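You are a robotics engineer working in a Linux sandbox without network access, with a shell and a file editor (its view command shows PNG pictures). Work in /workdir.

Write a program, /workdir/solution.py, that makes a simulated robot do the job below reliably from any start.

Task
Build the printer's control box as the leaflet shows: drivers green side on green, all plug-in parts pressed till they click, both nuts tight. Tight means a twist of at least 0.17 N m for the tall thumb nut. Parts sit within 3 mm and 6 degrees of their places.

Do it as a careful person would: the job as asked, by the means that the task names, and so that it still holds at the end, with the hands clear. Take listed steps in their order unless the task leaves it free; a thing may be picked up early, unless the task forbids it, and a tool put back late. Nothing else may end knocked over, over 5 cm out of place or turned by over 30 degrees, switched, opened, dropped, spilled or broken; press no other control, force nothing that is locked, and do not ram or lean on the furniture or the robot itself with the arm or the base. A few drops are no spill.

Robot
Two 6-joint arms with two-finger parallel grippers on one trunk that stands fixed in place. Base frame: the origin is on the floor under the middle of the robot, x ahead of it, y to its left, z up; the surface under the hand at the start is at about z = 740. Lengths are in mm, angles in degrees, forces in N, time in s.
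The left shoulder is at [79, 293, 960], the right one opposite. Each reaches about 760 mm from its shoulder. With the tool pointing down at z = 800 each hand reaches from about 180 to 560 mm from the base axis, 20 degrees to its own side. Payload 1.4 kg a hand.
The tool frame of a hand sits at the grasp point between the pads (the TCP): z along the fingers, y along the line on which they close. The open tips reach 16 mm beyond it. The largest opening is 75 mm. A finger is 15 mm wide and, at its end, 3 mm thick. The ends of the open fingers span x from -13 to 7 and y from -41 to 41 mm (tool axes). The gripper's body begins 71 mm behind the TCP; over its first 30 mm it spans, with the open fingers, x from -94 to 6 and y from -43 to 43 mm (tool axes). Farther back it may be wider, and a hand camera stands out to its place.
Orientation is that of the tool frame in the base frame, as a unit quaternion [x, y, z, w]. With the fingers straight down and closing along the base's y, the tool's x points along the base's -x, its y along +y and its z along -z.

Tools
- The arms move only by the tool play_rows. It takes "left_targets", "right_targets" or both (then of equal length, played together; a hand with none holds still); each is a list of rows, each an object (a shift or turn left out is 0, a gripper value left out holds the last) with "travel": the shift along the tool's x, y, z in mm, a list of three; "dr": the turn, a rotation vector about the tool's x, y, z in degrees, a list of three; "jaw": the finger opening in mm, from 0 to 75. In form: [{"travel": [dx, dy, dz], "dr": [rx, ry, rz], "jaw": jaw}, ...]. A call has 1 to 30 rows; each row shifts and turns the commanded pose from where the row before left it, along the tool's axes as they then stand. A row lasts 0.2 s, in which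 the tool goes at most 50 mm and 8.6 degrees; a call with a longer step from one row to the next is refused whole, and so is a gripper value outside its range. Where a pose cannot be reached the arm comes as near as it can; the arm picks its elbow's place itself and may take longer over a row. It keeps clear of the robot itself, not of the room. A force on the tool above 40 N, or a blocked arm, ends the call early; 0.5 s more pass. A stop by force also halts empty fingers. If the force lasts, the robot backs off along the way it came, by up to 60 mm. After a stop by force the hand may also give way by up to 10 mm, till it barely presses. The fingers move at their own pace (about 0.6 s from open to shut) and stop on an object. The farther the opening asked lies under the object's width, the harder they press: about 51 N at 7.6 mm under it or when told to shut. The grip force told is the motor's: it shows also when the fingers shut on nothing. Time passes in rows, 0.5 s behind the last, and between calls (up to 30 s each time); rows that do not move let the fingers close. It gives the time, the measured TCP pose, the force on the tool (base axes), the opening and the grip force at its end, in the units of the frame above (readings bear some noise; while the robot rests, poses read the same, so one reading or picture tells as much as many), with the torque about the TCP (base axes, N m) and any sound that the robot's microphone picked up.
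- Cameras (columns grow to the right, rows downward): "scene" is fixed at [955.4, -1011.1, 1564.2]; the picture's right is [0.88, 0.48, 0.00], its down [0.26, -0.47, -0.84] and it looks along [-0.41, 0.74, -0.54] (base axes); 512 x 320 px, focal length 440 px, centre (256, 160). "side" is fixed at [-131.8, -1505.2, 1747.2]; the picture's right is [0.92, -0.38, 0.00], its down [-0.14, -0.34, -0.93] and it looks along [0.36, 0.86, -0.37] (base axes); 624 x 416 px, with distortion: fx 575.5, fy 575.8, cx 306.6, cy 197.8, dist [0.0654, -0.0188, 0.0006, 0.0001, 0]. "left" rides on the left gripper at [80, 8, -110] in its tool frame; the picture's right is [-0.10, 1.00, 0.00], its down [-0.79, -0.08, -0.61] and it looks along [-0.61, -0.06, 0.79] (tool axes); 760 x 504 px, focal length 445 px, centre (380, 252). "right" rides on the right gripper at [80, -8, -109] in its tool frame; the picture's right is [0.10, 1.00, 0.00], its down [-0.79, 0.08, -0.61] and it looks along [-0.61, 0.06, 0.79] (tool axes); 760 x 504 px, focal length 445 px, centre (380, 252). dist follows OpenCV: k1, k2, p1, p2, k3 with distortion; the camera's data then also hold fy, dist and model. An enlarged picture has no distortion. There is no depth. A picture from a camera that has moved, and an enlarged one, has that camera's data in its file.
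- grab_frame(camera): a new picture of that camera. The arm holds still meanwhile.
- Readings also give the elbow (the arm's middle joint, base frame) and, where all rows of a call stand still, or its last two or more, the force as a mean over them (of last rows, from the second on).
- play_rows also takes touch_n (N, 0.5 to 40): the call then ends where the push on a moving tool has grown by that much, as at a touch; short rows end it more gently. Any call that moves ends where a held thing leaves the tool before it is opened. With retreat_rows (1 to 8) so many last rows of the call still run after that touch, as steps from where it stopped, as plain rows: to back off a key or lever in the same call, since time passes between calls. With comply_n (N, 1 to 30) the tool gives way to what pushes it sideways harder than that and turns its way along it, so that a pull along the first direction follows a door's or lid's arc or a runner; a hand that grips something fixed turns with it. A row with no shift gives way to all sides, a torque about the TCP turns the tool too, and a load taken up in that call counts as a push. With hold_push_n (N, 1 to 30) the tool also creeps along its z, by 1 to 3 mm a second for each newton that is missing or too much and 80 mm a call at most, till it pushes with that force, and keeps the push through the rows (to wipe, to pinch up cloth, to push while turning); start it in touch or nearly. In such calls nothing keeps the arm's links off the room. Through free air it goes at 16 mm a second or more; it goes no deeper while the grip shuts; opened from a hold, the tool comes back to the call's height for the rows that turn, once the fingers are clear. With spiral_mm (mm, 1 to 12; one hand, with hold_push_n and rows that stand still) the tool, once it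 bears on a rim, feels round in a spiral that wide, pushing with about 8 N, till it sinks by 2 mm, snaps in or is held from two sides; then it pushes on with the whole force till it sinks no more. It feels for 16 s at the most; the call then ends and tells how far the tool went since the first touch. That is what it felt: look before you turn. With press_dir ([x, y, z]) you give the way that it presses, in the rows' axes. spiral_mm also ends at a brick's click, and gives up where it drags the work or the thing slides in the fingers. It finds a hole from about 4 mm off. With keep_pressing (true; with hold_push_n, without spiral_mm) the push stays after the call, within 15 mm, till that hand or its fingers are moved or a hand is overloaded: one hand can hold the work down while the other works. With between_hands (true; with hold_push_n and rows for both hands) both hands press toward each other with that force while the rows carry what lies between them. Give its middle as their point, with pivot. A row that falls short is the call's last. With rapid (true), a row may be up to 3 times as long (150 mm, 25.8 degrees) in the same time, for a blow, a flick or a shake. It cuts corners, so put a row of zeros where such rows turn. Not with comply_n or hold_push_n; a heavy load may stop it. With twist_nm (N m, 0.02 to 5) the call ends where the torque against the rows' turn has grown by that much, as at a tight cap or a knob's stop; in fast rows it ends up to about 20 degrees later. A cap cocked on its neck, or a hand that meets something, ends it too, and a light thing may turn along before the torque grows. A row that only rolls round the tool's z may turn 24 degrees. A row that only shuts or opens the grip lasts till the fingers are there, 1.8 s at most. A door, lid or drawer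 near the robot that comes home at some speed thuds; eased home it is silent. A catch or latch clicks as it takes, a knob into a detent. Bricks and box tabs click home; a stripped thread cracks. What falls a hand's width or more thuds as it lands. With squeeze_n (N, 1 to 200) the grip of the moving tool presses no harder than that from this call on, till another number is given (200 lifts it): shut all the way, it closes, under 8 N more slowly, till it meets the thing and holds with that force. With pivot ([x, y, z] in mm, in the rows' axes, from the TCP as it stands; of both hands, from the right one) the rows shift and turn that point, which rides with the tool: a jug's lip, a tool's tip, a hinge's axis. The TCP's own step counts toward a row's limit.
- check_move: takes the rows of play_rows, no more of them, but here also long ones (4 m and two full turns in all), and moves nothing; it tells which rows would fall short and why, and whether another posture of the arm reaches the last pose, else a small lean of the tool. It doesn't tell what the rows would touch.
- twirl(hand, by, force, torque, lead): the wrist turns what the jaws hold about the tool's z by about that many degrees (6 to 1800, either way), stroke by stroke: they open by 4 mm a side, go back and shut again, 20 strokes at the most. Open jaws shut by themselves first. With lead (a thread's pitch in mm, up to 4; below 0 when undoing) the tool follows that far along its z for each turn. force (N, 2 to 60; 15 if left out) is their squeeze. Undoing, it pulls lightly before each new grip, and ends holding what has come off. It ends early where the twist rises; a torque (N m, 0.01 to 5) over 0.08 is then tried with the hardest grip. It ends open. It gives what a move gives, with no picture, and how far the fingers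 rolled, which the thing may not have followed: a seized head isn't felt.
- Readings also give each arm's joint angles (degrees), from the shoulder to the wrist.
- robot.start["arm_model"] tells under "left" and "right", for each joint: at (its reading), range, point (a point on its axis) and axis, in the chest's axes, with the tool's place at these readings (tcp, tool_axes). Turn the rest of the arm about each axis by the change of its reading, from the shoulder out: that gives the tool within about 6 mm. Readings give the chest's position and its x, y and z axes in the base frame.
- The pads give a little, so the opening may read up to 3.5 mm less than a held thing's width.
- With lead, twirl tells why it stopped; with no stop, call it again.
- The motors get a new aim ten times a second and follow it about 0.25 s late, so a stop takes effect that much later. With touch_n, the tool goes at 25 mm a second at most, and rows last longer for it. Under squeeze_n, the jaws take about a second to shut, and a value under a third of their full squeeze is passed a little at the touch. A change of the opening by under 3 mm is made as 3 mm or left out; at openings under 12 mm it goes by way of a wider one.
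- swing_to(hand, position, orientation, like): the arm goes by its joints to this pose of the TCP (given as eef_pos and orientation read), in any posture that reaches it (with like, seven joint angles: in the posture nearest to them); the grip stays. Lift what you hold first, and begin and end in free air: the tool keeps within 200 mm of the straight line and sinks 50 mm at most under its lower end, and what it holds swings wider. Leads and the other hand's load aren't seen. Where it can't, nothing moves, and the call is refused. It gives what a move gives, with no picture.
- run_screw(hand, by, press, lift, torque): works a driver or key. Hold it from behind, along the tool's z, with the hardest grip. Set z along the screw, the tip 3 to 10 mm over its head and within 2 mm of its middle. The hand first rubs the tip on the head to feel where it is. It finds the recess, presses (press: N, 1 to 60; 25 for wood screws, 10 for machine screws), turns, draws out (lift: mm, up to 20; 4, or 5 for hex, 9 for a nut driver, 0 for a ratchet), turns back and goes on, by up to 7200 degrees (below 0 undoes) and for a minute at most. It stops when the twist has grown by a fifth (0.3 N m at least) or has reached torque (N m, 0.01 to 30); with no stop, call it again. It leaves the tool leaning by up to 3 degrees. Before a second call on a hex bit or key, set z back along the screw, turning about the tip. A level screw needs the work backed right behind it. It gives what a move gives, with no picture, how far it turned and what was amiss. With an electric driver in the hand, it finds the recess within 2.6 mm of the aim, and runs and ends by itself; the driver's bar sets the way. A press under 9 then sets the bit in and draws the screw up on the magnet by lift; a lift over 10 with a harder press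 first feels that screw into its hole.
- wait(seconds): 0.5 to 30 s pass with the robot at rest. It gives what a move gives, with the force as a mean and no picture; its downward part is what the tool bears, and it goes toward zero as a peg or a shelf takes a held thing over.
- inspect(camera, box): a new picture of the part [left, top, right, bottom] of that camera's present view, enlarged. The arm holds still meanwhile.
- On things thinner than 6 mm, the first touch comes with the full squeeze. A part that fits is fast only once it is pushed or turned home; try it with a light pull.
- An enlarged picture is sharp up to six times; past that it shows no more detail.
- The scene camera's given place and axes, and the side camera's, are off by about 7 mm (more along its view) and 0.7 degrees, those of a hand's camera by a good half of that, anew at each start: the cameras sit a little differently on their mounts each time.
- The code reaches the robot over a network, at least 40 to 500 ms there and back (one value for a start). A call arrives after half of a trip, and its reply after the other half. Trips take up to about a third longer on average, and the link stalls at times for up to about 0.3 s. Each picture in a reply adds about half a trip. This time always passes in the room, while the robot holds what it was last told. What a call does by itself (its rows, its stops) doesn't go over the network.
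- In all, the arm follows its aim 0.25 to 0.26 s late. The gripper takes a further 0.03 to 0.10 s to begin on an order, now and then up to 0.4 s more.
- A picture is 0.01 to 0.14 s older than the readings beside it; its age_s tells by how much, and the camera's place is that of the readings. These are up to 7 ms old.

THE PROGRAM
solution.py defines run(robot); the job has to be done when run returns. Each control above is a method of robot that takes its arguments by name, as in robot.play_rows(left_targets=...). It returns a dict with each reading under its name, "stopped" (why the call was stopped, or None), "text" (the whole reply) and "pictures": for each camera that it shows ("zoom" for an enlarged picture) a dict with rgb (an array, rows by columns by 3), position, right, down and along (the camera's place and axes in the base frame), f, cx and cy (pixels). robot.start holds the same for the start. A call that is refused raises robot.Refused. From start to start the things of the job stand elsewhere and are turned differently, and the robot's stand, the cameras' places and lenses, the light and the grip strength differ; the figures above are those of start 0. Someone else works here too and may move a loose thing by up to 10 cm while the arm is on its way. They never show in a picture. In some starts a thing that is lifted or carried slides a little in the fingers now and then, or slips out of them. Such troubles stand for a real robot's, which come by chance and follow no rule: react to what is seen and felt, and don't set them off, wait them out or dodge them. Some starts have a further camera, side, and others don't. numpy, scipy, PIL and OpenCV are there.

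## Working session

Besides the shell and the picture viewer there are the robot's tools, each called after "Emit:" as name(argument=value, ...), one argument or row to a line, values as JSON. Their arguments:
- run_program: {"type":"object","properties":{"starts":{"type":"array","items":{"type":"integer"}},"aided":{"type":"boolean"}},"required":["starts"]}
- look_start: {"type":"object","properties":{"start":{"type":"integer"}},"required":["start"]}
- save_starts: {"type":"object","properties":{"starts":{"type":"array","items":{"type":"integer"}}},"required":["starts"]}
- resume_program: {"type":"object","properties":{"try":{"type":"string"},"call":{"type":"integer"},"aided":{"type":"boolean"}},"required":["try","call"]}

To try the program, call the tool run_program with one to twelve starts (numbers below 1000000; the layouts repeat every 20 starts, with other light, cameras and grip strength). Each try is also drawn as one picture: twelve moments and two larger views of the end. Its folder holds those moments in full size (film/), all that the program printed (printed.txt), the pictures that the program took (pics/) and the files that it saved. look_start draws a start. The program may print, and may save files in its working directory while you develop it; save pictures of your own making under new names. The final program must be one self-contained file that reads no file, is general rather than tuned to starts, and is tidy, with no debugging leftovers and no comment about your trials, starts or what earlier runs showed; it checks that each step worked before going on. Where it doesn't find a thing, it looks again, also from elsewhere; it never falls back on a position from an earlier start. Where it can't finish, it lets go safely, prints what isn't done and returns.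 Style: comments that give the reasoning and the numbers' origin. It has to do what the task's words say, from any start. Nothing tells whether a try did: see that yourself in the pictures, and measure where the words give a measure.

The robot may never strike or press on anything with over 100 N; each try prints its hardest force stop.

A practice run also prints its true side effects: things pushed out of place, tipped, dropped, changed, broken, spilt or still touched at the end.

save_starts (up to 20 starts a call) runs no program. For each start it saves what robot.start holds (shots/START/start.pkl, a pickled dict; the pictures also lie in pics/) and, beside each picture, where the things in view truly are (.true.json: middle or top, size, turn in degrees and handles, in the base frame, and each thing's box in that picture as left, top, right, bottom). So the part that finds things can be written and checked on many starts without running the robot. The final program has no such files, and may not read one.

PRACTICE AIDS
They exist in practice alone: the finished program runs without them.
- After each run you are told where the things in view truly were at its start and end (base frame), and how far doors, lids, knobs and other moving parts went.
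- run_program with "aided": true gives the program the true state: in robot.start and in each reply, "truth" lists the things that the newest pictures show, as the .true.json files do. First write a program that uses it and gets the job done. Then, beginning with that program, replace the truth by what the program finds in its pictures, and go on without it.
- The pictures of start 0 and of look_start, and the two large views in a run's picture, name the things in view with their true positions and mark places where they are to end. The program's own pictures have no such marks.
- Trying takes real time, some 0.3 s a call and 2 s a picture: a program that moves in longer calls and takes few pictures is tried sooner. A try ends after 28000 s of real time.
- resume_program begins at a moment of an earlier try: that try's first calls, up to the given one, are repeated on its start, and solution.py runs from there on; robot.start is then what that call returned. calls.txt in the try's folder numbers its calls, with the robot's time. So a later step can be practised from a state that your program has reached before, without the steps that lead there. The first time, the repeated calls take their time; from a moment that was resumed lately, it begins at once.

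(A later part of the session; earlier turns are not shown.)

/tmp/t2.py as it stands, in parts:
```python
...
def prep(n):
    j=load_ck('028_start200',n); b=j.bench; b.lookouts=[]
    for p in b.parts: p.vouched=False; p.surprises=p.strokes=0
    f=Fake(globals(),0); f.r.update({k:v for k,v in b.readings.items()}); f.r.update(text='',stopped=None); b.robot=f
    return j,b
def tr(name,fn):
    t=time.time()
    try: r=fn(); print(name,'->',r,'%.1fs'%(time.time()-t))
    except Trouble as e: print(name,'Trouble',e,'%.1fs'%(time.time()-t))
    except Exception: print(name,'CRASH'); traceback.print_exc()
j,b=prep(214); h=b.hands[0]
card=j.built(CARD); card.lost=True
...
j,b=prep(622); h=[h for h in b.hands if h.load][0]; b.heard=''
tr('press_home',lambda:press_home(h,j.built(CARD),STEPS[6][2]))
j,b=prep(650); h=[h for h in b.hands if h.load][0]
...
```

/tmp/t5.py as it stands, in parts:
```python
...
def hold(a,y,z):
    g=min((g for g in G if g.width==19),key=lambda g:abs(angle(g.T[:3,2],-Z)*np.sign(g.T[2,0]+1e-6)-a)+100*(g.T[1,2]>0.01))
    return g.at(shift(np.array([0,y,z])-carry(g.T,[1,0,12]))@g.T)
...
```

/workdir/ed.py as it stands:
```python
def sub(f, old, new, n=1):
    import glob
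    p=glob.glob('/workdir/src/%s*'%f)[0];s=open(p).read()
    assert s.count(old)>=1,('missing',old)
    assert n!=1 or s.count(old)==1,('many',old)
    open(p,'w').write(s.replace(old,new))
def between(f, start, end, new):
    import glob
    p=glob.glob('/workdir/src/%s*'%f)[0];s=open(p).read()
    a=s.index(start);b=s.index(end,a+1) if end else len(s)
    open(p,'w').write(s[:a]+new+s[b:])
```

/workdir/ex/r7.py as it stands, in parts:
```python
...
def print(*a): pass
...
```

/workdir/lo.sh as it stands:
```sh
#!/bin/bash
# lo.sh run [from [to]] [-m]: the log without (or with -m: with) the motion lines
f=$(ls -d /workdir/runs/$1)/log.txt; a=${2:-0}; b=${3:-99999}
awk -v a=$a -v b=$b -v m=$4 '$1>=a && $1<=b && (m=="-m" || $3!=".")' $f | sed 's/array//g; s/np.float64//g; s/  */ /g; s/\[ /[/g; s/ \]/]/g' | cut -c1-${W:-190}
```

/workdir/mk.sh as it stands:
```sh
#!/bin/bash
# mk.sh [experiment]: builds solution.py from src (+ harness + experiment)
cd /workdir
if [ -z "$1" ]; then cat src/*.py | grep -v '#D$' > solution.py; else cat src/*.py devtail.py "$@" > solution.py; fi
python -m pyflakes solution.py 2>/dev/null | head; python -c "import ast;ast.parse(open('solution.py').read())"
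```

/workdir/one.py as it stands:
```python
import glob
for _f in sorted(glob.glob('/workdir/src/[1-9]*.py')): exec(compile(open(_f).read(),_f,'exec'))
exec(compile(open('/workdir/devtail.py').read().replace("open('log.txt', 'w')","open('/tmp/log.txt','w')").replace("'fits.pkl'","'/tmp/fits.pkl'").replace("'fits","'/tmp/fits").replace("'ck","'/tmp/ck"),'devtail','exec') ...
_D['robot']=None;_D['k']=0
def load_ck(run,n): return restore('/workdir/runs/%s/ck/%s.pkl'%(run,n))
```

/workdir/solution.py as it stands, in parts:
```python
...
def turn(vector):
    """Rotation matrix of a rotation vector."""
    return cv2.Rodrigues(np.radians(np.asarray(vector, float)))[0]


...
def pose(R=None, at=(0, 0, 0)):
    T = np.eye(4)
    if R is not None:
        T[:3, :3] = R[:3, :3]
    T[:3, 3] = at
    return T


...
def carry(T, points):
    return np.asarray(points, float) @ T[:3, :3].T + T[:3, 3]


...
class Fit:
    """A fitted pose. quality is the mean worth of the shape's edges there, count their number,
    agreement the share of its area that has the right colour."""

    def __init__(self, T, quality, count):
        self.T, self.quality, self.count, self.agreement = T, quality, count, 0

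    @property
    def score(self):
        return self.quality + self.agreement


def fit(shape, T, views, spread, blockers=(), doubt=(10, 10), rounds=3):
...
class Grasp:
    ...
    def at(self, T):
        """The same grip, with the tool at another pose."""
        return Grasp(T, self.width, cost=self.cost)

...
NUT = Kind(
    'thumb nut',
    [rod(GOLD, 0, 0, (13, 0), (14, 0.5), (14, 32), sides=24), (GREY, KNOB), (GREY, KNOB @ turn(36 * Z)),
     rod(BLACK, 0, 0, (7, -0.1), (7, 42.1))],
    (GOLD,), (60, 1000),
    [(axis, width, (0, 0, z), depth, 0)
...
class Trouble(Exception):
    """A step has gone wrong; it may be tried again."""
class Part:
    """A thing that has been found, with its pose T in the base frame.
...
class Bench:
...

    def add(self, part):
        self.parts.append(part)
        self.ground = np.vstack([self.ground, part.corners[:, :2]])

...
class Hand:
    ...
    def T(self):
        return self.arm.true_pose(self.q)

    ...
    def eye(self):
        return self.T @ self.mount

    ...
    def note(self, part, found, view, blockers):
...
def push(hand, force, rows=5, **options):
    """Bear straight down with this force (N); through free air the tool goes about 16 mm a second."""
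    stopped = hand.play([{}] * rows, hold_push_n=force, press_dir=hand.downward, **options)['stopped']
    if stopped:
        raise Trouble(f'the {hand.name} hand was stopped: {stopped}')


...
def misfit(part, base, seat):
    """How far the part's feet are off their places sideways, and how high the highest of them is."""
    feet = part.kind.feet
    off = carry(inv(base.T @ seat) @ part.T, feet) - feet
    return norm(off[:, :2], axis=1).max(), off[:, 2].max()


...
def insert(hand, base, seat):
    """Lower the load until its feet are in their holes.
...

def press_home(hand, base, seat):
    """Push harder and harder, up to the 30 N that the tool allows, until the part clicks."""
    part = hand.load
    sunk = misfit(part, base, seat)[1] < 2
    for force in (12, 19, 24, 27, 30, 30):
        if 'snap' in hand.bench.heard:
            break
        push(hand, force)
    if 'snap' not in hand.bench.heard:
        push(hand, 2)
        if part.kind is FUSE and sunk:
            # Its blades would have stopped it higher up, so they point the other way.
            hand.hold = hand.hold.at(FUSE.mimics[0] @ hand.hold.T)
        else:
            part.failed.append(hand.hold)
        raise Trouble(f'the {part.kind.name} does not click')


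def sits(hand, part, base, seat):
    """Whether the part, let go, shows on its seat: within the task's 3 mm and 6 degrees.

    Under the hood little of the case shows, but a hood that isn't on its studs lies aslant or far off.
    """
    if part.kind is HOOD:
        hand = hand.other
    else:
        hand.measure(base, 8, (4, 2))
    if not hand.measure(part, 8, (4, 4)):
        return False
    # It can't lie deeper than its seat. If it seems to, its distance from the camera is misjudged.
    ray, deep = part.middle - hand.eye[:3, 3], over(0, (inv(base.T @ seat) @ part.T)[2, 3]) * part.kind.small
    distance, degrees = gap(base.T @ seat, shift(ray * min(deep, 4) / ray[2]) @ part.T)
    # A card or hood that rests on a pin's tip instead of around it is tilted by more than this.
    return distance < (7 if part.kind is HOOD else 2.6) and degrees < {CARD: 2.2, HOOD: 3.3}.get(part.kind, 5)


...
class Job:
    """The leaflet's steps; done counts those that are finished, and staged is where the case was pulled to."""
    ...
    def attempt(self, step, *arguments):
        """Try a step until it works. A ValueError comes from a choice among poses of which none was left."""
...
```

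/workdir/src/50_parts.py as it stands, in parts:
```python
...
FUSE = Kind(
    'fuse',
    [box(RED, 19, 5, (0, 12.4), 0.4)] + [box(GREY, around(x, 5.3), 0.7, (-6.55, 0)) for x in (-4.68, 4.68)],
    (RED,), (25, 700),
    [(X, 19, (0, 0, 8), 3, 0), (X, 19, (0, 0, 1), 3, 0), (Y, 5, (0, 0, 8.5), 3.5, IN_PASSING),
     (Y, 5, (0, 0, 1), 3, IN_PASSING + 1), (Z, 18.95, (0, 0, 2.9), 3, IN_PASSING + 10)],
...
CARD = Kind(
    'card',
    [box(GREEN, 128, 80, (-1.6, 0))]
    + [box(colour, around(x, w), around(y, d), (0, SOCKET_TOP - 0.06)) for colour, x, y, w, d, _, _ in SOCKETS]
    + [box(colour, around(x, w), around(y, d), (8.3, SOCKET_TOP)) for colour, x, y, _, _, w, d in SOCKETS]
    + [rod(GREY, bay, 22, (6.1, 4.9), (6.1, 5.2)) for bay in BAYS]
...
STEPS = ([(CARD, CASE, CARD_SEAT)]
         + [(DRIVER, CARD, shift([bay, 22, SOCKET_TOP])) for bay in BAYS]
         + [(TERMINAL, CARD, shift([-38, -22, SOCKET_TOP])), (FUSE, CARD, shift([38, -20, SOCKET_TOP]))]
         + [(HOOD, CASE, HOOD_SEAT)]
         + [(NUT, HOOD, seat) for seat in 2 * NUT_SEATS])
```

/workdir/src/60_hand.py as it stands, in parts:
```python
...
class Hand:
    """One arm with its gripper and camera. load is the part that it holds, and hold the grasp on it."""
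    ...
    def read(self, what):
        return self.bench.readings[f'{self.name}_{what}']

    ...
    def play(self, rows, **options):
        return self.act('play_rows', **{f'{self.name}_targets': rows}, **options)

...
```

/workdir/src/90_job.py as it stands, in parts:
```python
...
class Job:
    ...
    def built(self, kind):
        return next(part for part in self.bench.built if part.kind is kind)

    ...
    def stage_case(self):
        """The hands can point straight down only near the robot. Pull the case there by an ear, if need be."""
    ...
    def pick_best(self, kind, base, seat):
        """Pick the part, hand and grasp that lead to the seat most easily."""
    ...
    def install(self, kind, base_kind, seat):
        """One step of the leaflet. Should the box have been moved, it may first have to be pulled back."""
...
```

```bash
cd /workdir && for d in runs/038_*; do echo "$d: $(tr '\n' '|' < $d/printed.txt | cut -c1-260)"; done; grep -c TROUBLE runs/038_*/log.txt; grep -h "TROUBLE\|SKIP\|done" runs/038_start513/log.txt | cut -c1-140 | tail -50; grep -l "case is not to be" runs/038_*/log.txt; grep -h TROUBLE runs/043_*/log.txt runs/042_*/log.txt| cut -c1-120
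```

```text
runs/038_start500: A nut is tight: the twist reads 0.36 N m.|A nut is tight: the twist reads 0.37 N m.|The control box is built.|troubles 16 real 5697 cpu 542|
runs/038_start502: A nut is tight: the twist reads 0.37 N m.|A nut is tight: the twist reads 0.41 N m.|The control box is built.|troubles 1 real 4903 cpu 542|
runs/038_start504: A nut is tight: the twist reads 0.40 N m.|A nut is tight: the twist reads 0.36 N m.|The control box is built.|troubles 10 real 5073 cpu 502|
runs/038_start508: A nut is tight: the twist reads 0.37 N m.|A nut is tight: the twist reads 0.39 N m.|The control box is built.|troubles 1 real 5068 cpu 505|
runs/038_start509: A nut is tight: the twist reads 0.36 N m.|A nut is tight: the twist reads 0.41 N m.|The control box is built.|troubles 8 real 4465 cpu 424|
runs/038_start511: A nut is tight: the twist reads 0.35 N m.|A nut is tight: the twist reads 0.33 N m.|The control box is built.|troubles 3 real 5992 cpu 451|
runs/038_start512: A nut is tight: the twist reads 0.37 N m.|A nut is tight: the twist reads 0.37 N m.|The control box is built.|troubles 4 real 4685 cpu 514|
runs/038_start513: SKIP 6 Late()|SKIP 7 Late()|cut|troubles 36 real 4320 cpu 641|
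runs/038_start514: A nut is tight: the twist reads 0.43 N m.|A nut is tight: the twist reads 0.42 N m.|The control box is built.|troubles 3 real 4856 cpu 509|
runs/038_start516: A nut is tight: the twist reads 0.36 N m.|A nut is tight: the twist reads 0.38 N m.|The control box is built.|troubles 4 real 4665 cpu 523|
runs/038_start518: A nut is tight: the twist reads 0.37 N m.|A nut is tight: the twist reads 0.42 N m.|The control box is built.|troubles 4 real 5281 cpu 515|
runs/038_start519: A nut is tight: the twist reads 0.39 N m.|A nut is tight: the twist reads 0.37 N m.|The control box is built.|troubles 4 real 5019 cpu 441|
runs/038_start500/log.txt:16
runs/038_start502/log.txt:1
runs/038_start504/log.txt:10
runs/038_start508/log.txt:1
runs/038_start509/log.txt:8
runs/038_start511/log.txt:3
runs/038_start512/log.txt:4
runs/038_start513/log.txt:36
runs/038_start514/log.txt:3
runs/038_start516/log.txt:4
runs/038_start518/log.txt:4
runs/038_start519/log.txt:4
 163    335 == checkpoint 163 done 1
 233    438 == checkpoint 233 done 2
 301    546 == checkpoint 301 done 3
 372    661 == checkpoint 372 done 4
 468    816 == checkpoint 468 done 5
 511    888 TROUBLE the terminal block has slid in the left hand
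 523    914 TROUBLE the terminal block is turned otherwise than it seemed
 588   1010 == checkpoint 588 done 6
 593   1033 TROUBLE the fuse is turned otherwise than it seemed
 608   1053 TROUBLE something is in the way beside the fuse
 613   1060 TROUBLE the fuse is turned otherwise than it seemed
 621   1077 TROUBLE the fuse is turned otherwise than it seemed
 626   1086 TROUBLE the fuse is turned otherwise than it seemed
 635   1100 TROUBLE the fuse is not where it was
 645   1124 TROUBLE the fuse is turned otherwise than it seemed
 652   1137 TROUBLE the fuse is not where it was
 665   1157 TROUBLE the fuse is turned otherwise than it seemed
 675   1173 TROUBLE the fuse is not where it was
 688   1201 TROUBLE the right hand was stopped: stopped in row 3 (right hand): the force on the tool passed its limit at 40 N (the readings 
 696   1216 TROUBLE the fuse is not where it was
 715   1252 TROUBLE something is in the way beside the fuse
 722   1267 TROUBLE the fuse is turned otherwise than it seemed
 729   1279 TROUBLE the fuse is not where it was
 742   1312 TROUBLE the fuse is turned otherwise than it seemed
 748   1319 TROUBLE the fuse is not where it was
 760   1346 TROUBLE the fuse is turned otherwise than it seemed
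 772   1364 TROUBLE something is in the way beside the fuse
 780   1373 TROUBLE the fuse is not where it was
 804   1414 TROUBLE the fuse slipped in the left hand
 871   1517 TROUBLE the fuse slipped in the left hand
 902   1559 TROUBLE the fuse is turned otherwise than it seemed
 913   1585 TROUBLE the fuse could not be turned in the hands
 947   1637 TROUBLE the fuse is turned otherwise than it seemed
 958   1658 TROUBLE the fuse is turned otherwise than it seemed
 969   1684 TROUBLE the fuse could not be turned in the hands
 989   1714 TROUBLE something is in the way beside the fuse
1000   1726 TROUBLE something is in the way beside the fuse
1025   1764 TROUBLE the fuse could not be turned in the hands
1122   1912 SKIP Late() 
1123   1916 == checkpoint 1123 done 7
1147   1948 TROUBLE the box is not where it was
1366   2202 TROUBLE the hood does not find its place
1535   2406 TROUBLE the hood does not find its place
1747   2622 TROUBLE the hood does not find its place
1888   2817 SKIP Late() 
runs/038_start518/log.txt
 139    304 TROUBLE the case is not to be found again
 410    755 TROUBLE the thumb nut slipped in the left hand
 430    786 TROUBLE the thumb nut slipped in the left hand
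 462    834 TROUBLE the thumb nut has turned in the left hand
 477    879 TROUBLE the thumb nut does not show in the left hand
 484    888 TROUBLE the thumb nut has slid in the left hand
 493    904 TROUBLE the thumb nut does not find its place
```

```bash
cd /workdir && export OMP_NUM_THREADS=1 && cat > /tmp/t3.py <<'EOF'
src=open('/tmp/t2.py').read()
exec(src[:src.index("j,b=prep(214); h=b.hands[0]")])
Hand.measure=lambda *a,**k:True
first_look=lambda *a:True
def shut(s,squeeze=200): s.play([{'jaw':23}])
Hand.shut=shut
j,b=prep(728)
for h in ('left','right'): b.robot.r[h+'_ft_torque']=[0,0,.4]
t=b.readings['time_s']
tr('fasten',lambda:j.install(*STEPS[8])); print(b.readings['time_s']-t)
tr('fasten',lambda:j.install(*STEPS[10])); print(b.readings['time_s']-t)
tr('stage',lambda:j.stage_case())
j,b=prep(214)
tr('pick fuse',lambda:j.pick_best(FUSE,j.built(CARD),STEPS[6][2]))
EOF
python /tmp/t3.py 2>&1 | tail
```

```text
A nut is tight: the twist reads 0.40 N m.
fasten -> None 0.6s
401.2000000000912
A nut is tight: the twist reads 0.40 N m.
fasten -> None 0.3s
651.6000000001482
stage -> None 5.0s
pick fuse Trouble the right hand missed the fuse 7.9s
```

```bash
cd /workdir && ./lo.sh 038_start513 1095 1230 | cut -c1-190 | grep -v " aim " | head -70
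```

```text
1095 1873 holding w19 pad[0.1 1.3 10.] a+0 finish 0.0 onward 35.6
1095 1873 == checkpoint 1095 holding fuse
1098 1881 measure l fuse OK q0.82 a0.97 n68 moved(tool) [-0.4 -0.1 0.6] [-0. 0.1 -0.] vs truth [1.8 0.9 -3.8] yaw 33/-147 tilt 1/1 
1099 1881 measure l card OK q0.47 a0.69 n611 moved(tool) [1. -1.8 5.4] [0.9 -0.6 -0.1] vs truth [1.4 1.5 -2.1] yaw 33/33 tilt 1/0 
1101 1885 measure l fuse OK q0.55 a0.94 n68 moved(tool) [-0.2 -0. 0.3] [-0. 0.3 0.] vs truth [1.4 -0.2 -4.] yaw 33/-146 tilt 1/0 
1102 1885 measure l card OK q0.48 a0.71 n550 moved(tool) [-0.1 -0.2 0.1] [0. -0.1 0.] vs truth [1.3 1.3 -2.2] yaw 33/33 tilt 1/0 
1104 1889 measure l fuse OK q0.49 a0.74 n70 moved(tool) [-0. 0. 0.] [0.1 -0.2 0.] vs truth [1.5 -0. -4.2] yaw 33/-146 tilt 1/0 
1105 1889 measure l card OK q0.46 a0.70 n516 moved(tool) [0.1 0.2 -0.1] [0. -0. 0.] vs truth [1.4 1.5 -2.2] yaw 33/33 tilt 1/0 
1109 1894 measure l fuse OK q0.55 a0.65 n70 moved(tool) [-0.1 -0. 0.2] [-0. -0.1 0.] vs truth [1. -1.8 -4.6] yaw 33/-147 tilt 1/0 
1110 1894 measure l card OK q0.44 a0.68 n449 moved(tool) [-1. -1.6 -0.] [-0. 0. 0.2] vs truth [0.6 -0.2 -2.1] yaw 33/33 tilt 1/0 
1114 1900 measure l fuse OK q0.52 a0.68 n68 moved(tool) [-0.2 -0. 0.2] [-0.1 0.3 -0.] vs truth [0.5 -1.9 -4.] yaw 33/-147 tilt 1/0 
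1115 1900 measure l card OK q0.45 a0.70 n515 moved(tool) [0.3 0.2 -0.5] [0.1 -0. 0.] vs truth [0.6 0.2 -1.6] yaw 33/33 tilt 1/0 
1117 1903 measure l fuse OK q0.58 a0.61 n35 moved(tool) [0.1 -0.1 -0.] [0. 0.5 0.] vs truth [0.2 -0.6 -4.7] yaw 33/-147 tilt 1/0 
1118 1903 measure l card OK q0.44 a0.69 n503 moved(tool) [0.7 -0.1 1.2] [-0. 0.1 -0.2] vs truth [0.1 -0.3 -2.8] yaw 33/33 tilt 1/0 
1118 1903 peck 0 fuse 1.1 3.5 off [-0.5 -1. 3.5] [0.7 -0. -0.2] votes 0.00
1118 1903 == checkpoint 1118 inserted fuse
1122 1912 SKIP Late() 
1123 1916 == checkpoint 1123 done 7
1123 1916 pick hood 0.0 left [368.1 416.6 765.1] w40 pad[0. -0. 40.] a+0
1129 1923 measure l hood OK q0.59 a0.85 n620 moved(tool) [0.4 -0.1 0.1] [-0. -0.1 0.] vs truth [-0.8 0.1 -3.4] yaw 41/-138 tilt 1/0 
1132 1926 measure l hood OK q0.58 a0.85 n589 moved(tool) [0.1 0.6 0.] [-0.1 0. -0.] vs truth [-0.5 0.6 -3.4] yaw 41/-138 tilt 1/0 
1141 1935 holding w40 pad[0. 0.6 40.] a+0 finish 0.0 onward inf
1141 1935 == checkpoint 1141 holding hood
1144 1944 watch right [-206.1 -230.6 296.8]
1145 1944 measure r card BAD q0.08 a0.07 n497 moved(tool) [-3.1 -8.6 -5.3] [-0.2 0.1 -0.5] vs truth [149.7 -235.8 6.3] yaw 33/37 tilt 1/0 
1146 1948 watch right [-202.9 -227.3 299.6]
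1147 1948 measure r card BAD q0.08 a0.07 n456 moved(tool) [-5.4 -8.8 -0.7] [-0.2 0.1 -0.4] vs truth [152.6 -233.3 2.9] yaw 33/37 tilt 1/0 
1147 1948 TROUBLE the box is not where it was
1162 1976 identify r card BAD [231.7 317.1 766.] q0.47 a0.69 n658 low 14 vs truth [5.1 6.8 8.1] yaw 37/37 tilt 1/0
1166 1989 identify r card OK [241.1 311.8 766.] q0.50 a0.85 n418 low 6 vs truth [2.7 6.5 0.7] yaw 36/37 tilt 1/0
1166 1989 holding w40 pad[0.1 0.6 39.9] a+0 finish 0.2 onward inf
1166 1989 == checkpoint 1166 holding hood
1168 2001 watch right [-114.1 -283.3 296.2]
1169 2001 measure r card OK q0.38 a0.48 n451 moved(tool) [-3. 1.1 -7.] [-0.7 0.2 -0.3] vs truth [3.9 5.8 8.3] yaw 37/37 tilt 1/0 
1170 2001 measure r case BAD q0.16 a0.43 n625 moved(tool) [-1.7 3.7 -3.1] [0.1 -0.4 0.5] vs truth [-140.9 235.3 8.4] yaw 36/33 tilt 1/0 
1172 2010 measure r hood OK q0.55 a0.85 n271 moved(tool) [-7.9 2.9 -5.6] [-0.7 -0.8 -0.2] vs truth [4. 4.7 8.4] yaw 37/-143 tilt 2/1 
1174 2013 measure r hood OK q0.59 a0.82 n298 moved(tool) [-0.8 1.1 0.3] [0. 0. -0.1] vs truth [4.4 5.1 8.5] yaw 37/-143 tilt 2/1 
1176 2015 measure r hood OK q0.60 a0.83 n313 moved(tool) [-0.2 -0.9 0.9] [-0.2 0. 0.2] vs truth [3.5 5.4 7.2] yaw 37/-143 tilt 1/1 
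1181 2020 measure r hood OK q0.60 a0.82 n320 moved(tool) [-0.5 -0.6 -0.4] [0.1 -0.2 -0.1] vs truth [4.3 5.2 7.5] yaw 37/-143 tilt 1/1 
1186 2026 measure r hood OK q0.60 a0.82 n315 moved(tool) [-0.6 -0. 0.9] [-0.1 0.1 -0.1] vs truth [4.3 5.9 7.4] yaw 37/-143 tilt 1/0 
1191 2031 measure r hood OK q0.59 a0.82 n319 moved(tool) [-0.1 -0.6 0.1] [0.3 -0.1 0.1] vs truth [4.4 5.4 6.9] yaw 37/-143 tilt 1/1 
1197 2039 measure r hood OK q0.60 a0.73 n320 moved(tool) [0.2 0.6 -1.4] [0.2 -0.1 -0.2] vs truth [3.5 5.2 8.6] yaw 37/-143 tilt 2/0 
1197 2039 peck 0 hood 6.0 14.7 off [-4.8 3.5 14.] [0.5 0.5 0.] votes 0.00
1200 2042 measure r hood OK q0.63 a0.79 n272 moved(tool) [0.8 -1.9 0.7] [6.4 -0.4 -2.8] vs truth [4.2 4.7 8.2] yaw 37/-142 tilt 5/6 
1205 2047 measure r hood OK q0.62 a0.83 n280 moved(tool) [-0. -1.2 0.3] [5.1 0.3 -2.8] vs truth [4. 4.9 8.2] yaw 38/-142 tilt 4/6 
1210 2053 measure r hood OK q0.55 a0.78 n324 moved(tool) [-0.2 0.3 0.3] [0.1 -0.1 -0.] vs truth [4.2 4.5 8.8] yaw 37/-143 tilt 1/1 
1215 2058 measure r hood OK q0.55 a0.78 n319 moved(tool) [-0.2 -0.3 -0.] [-0.1 -0.2 0.] vs truth [4.2 5.4 8.2] yaw 37/-143 tilt 1/1 
1221 2066 measure r hood OK q0.57 a0.67 n314 moved(tool) [0.2 0.7 -1.1] [0.2 0.1 -0.1] vs truth [3.8 4.5 8.3] yaw 37/-143 tilt 3/2 
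1221 2066 peck 0 hood 10.5 12.0 off [-7.4 7.2 9.7] [1.6 1.6 0.1] votes 0.00
1224 2069 measure r hood OK q0.63 a0.86 n287 moved(tool) [0.7 -1.6 1.8] [3. 0.2 -1.6] vs truth [4.2 4.7 7.2] yaw 38/-142 tilt 3/4 
1229 2074 measure r hood OK q0.56 a0.78 n322 moved(tool) [-0.4 -0.2 0.1] [0.1 -0.1 0.1] vs truth [4.5 5.9 7.4] yaw 37/-143 tilt 1/0 
```

```bash
cd /workdir && cat > /tmp/e3.py <<'EOF'
import sys; sys.path.insert(0,'/workdir')
from ed import *
between('85','def press_home(','def sits(','''def press_home(hand, base, seat):
    """Push harder and harder, up to the 30 N that the tool allows, until the part clicks."""
    part = hand.load
    sunk = misfit(part, base, seat)[1] < 2
    for force in (12, 19, 24, 27, 30, 30):
        try:
            if not hand.bench.clicked:
                push(hand, force)
        except Trouble:
            # The jolt of the click itself may stop the hand.
            if not hand.bench.clicked:
                raise
    if not hand.bench.clicked:
        push(hand, 2)
        if part.kind is FUSE and sunk:
            # Its blades would have stopped it higher up, so they point the other way.
            hand.hold = hand.hold.at(FUSE.mimics[0] @ hand.hold.T)
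        else:
            part.failed.append(hand.hold)
        raise Trouble(f'the {part.kind.name} does not click')


''')
sub('60','''    def add(self, part):''','''    @property
    def clicked(self):
        return 'snap' in self.heard

    def add(self, part):''')
EOF
python /tmp/e3.py && ./mk.sh && awk 'length>120' solution.py; grep -n "L(\|checkpoint\|#D\|snap" solution.py; export OMP_NUM_THREADS=1; cat > /tmp/t4.py <<'EOF'
src=open('/tmp/t2.py').read()
exec(src[:src.index("j,b=prep(214); h=b.hands[0]")])
j,b=prep(622); h=[h for h in b.hands if h.load][0]; b.heard=''
tr('press_home',lambda:press_home(h,j.built(CARD),STEPS[6][2]))
b.heard='heard: snap'
tr('press_home',lambda:press_home(h,j.built(CARD),STEPS[6][2]))
j,b=prep(214); h=b.hands[0]
class F: quality=.8; agreement=.9; count=100; score=2
for k,R in ((FUSE,turn(30*Z)@turn(15*Y)@turn(100*X)),(FUSE,turn(30*Z)@turn(15*Y)@turn(-80*X)),(NUT,turn(30*Z)@turn(80*X)@turn(20*Z)),(NUT,turn(20*Z))):
    p=Part(k,np.eye(4)); f=F(); T=pose(R,[400,0,750]); f.T=inv(h.eye)@T
    h.note(p,f,None,[]); print(k.name,p.T[2,:3]*100,p.T[:3,0]*100,p.middle-carry(T,k.shape.middle))
def bad(): raise Trouble('x')
Job.TRIES=2
tr('attempt',lambda:j.attempt(bad))
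EOF
python /tmp/t4.py; cp -r src bak_ctx15b; cp solution.py final_044.py; wc -l solution.py
```

```text
1030:        return 'snap' in self.heard
press_home Trouble the fuse does not click 0.0s
press_home -> None 0.0s
fuse [ -0. 100.  -0.] [87.7 48.  -0. ] [-0.  0.  0.]
fuse [   0. -100.   -0.] [87.7 48.   0. ] [-0.  0. -0.]
thumb nut [98.5 -0.  17.4] [-8.7 15.  98.5] [-0.  0.  0.]
thumb nut [ -0.   0. 100.] [100.   0.  -0.] [-0.  0.  0.]
Trouble: x
Trouble: x
attempt Trouble gave up after 2 tries 0.0s
2489 solution.py
```

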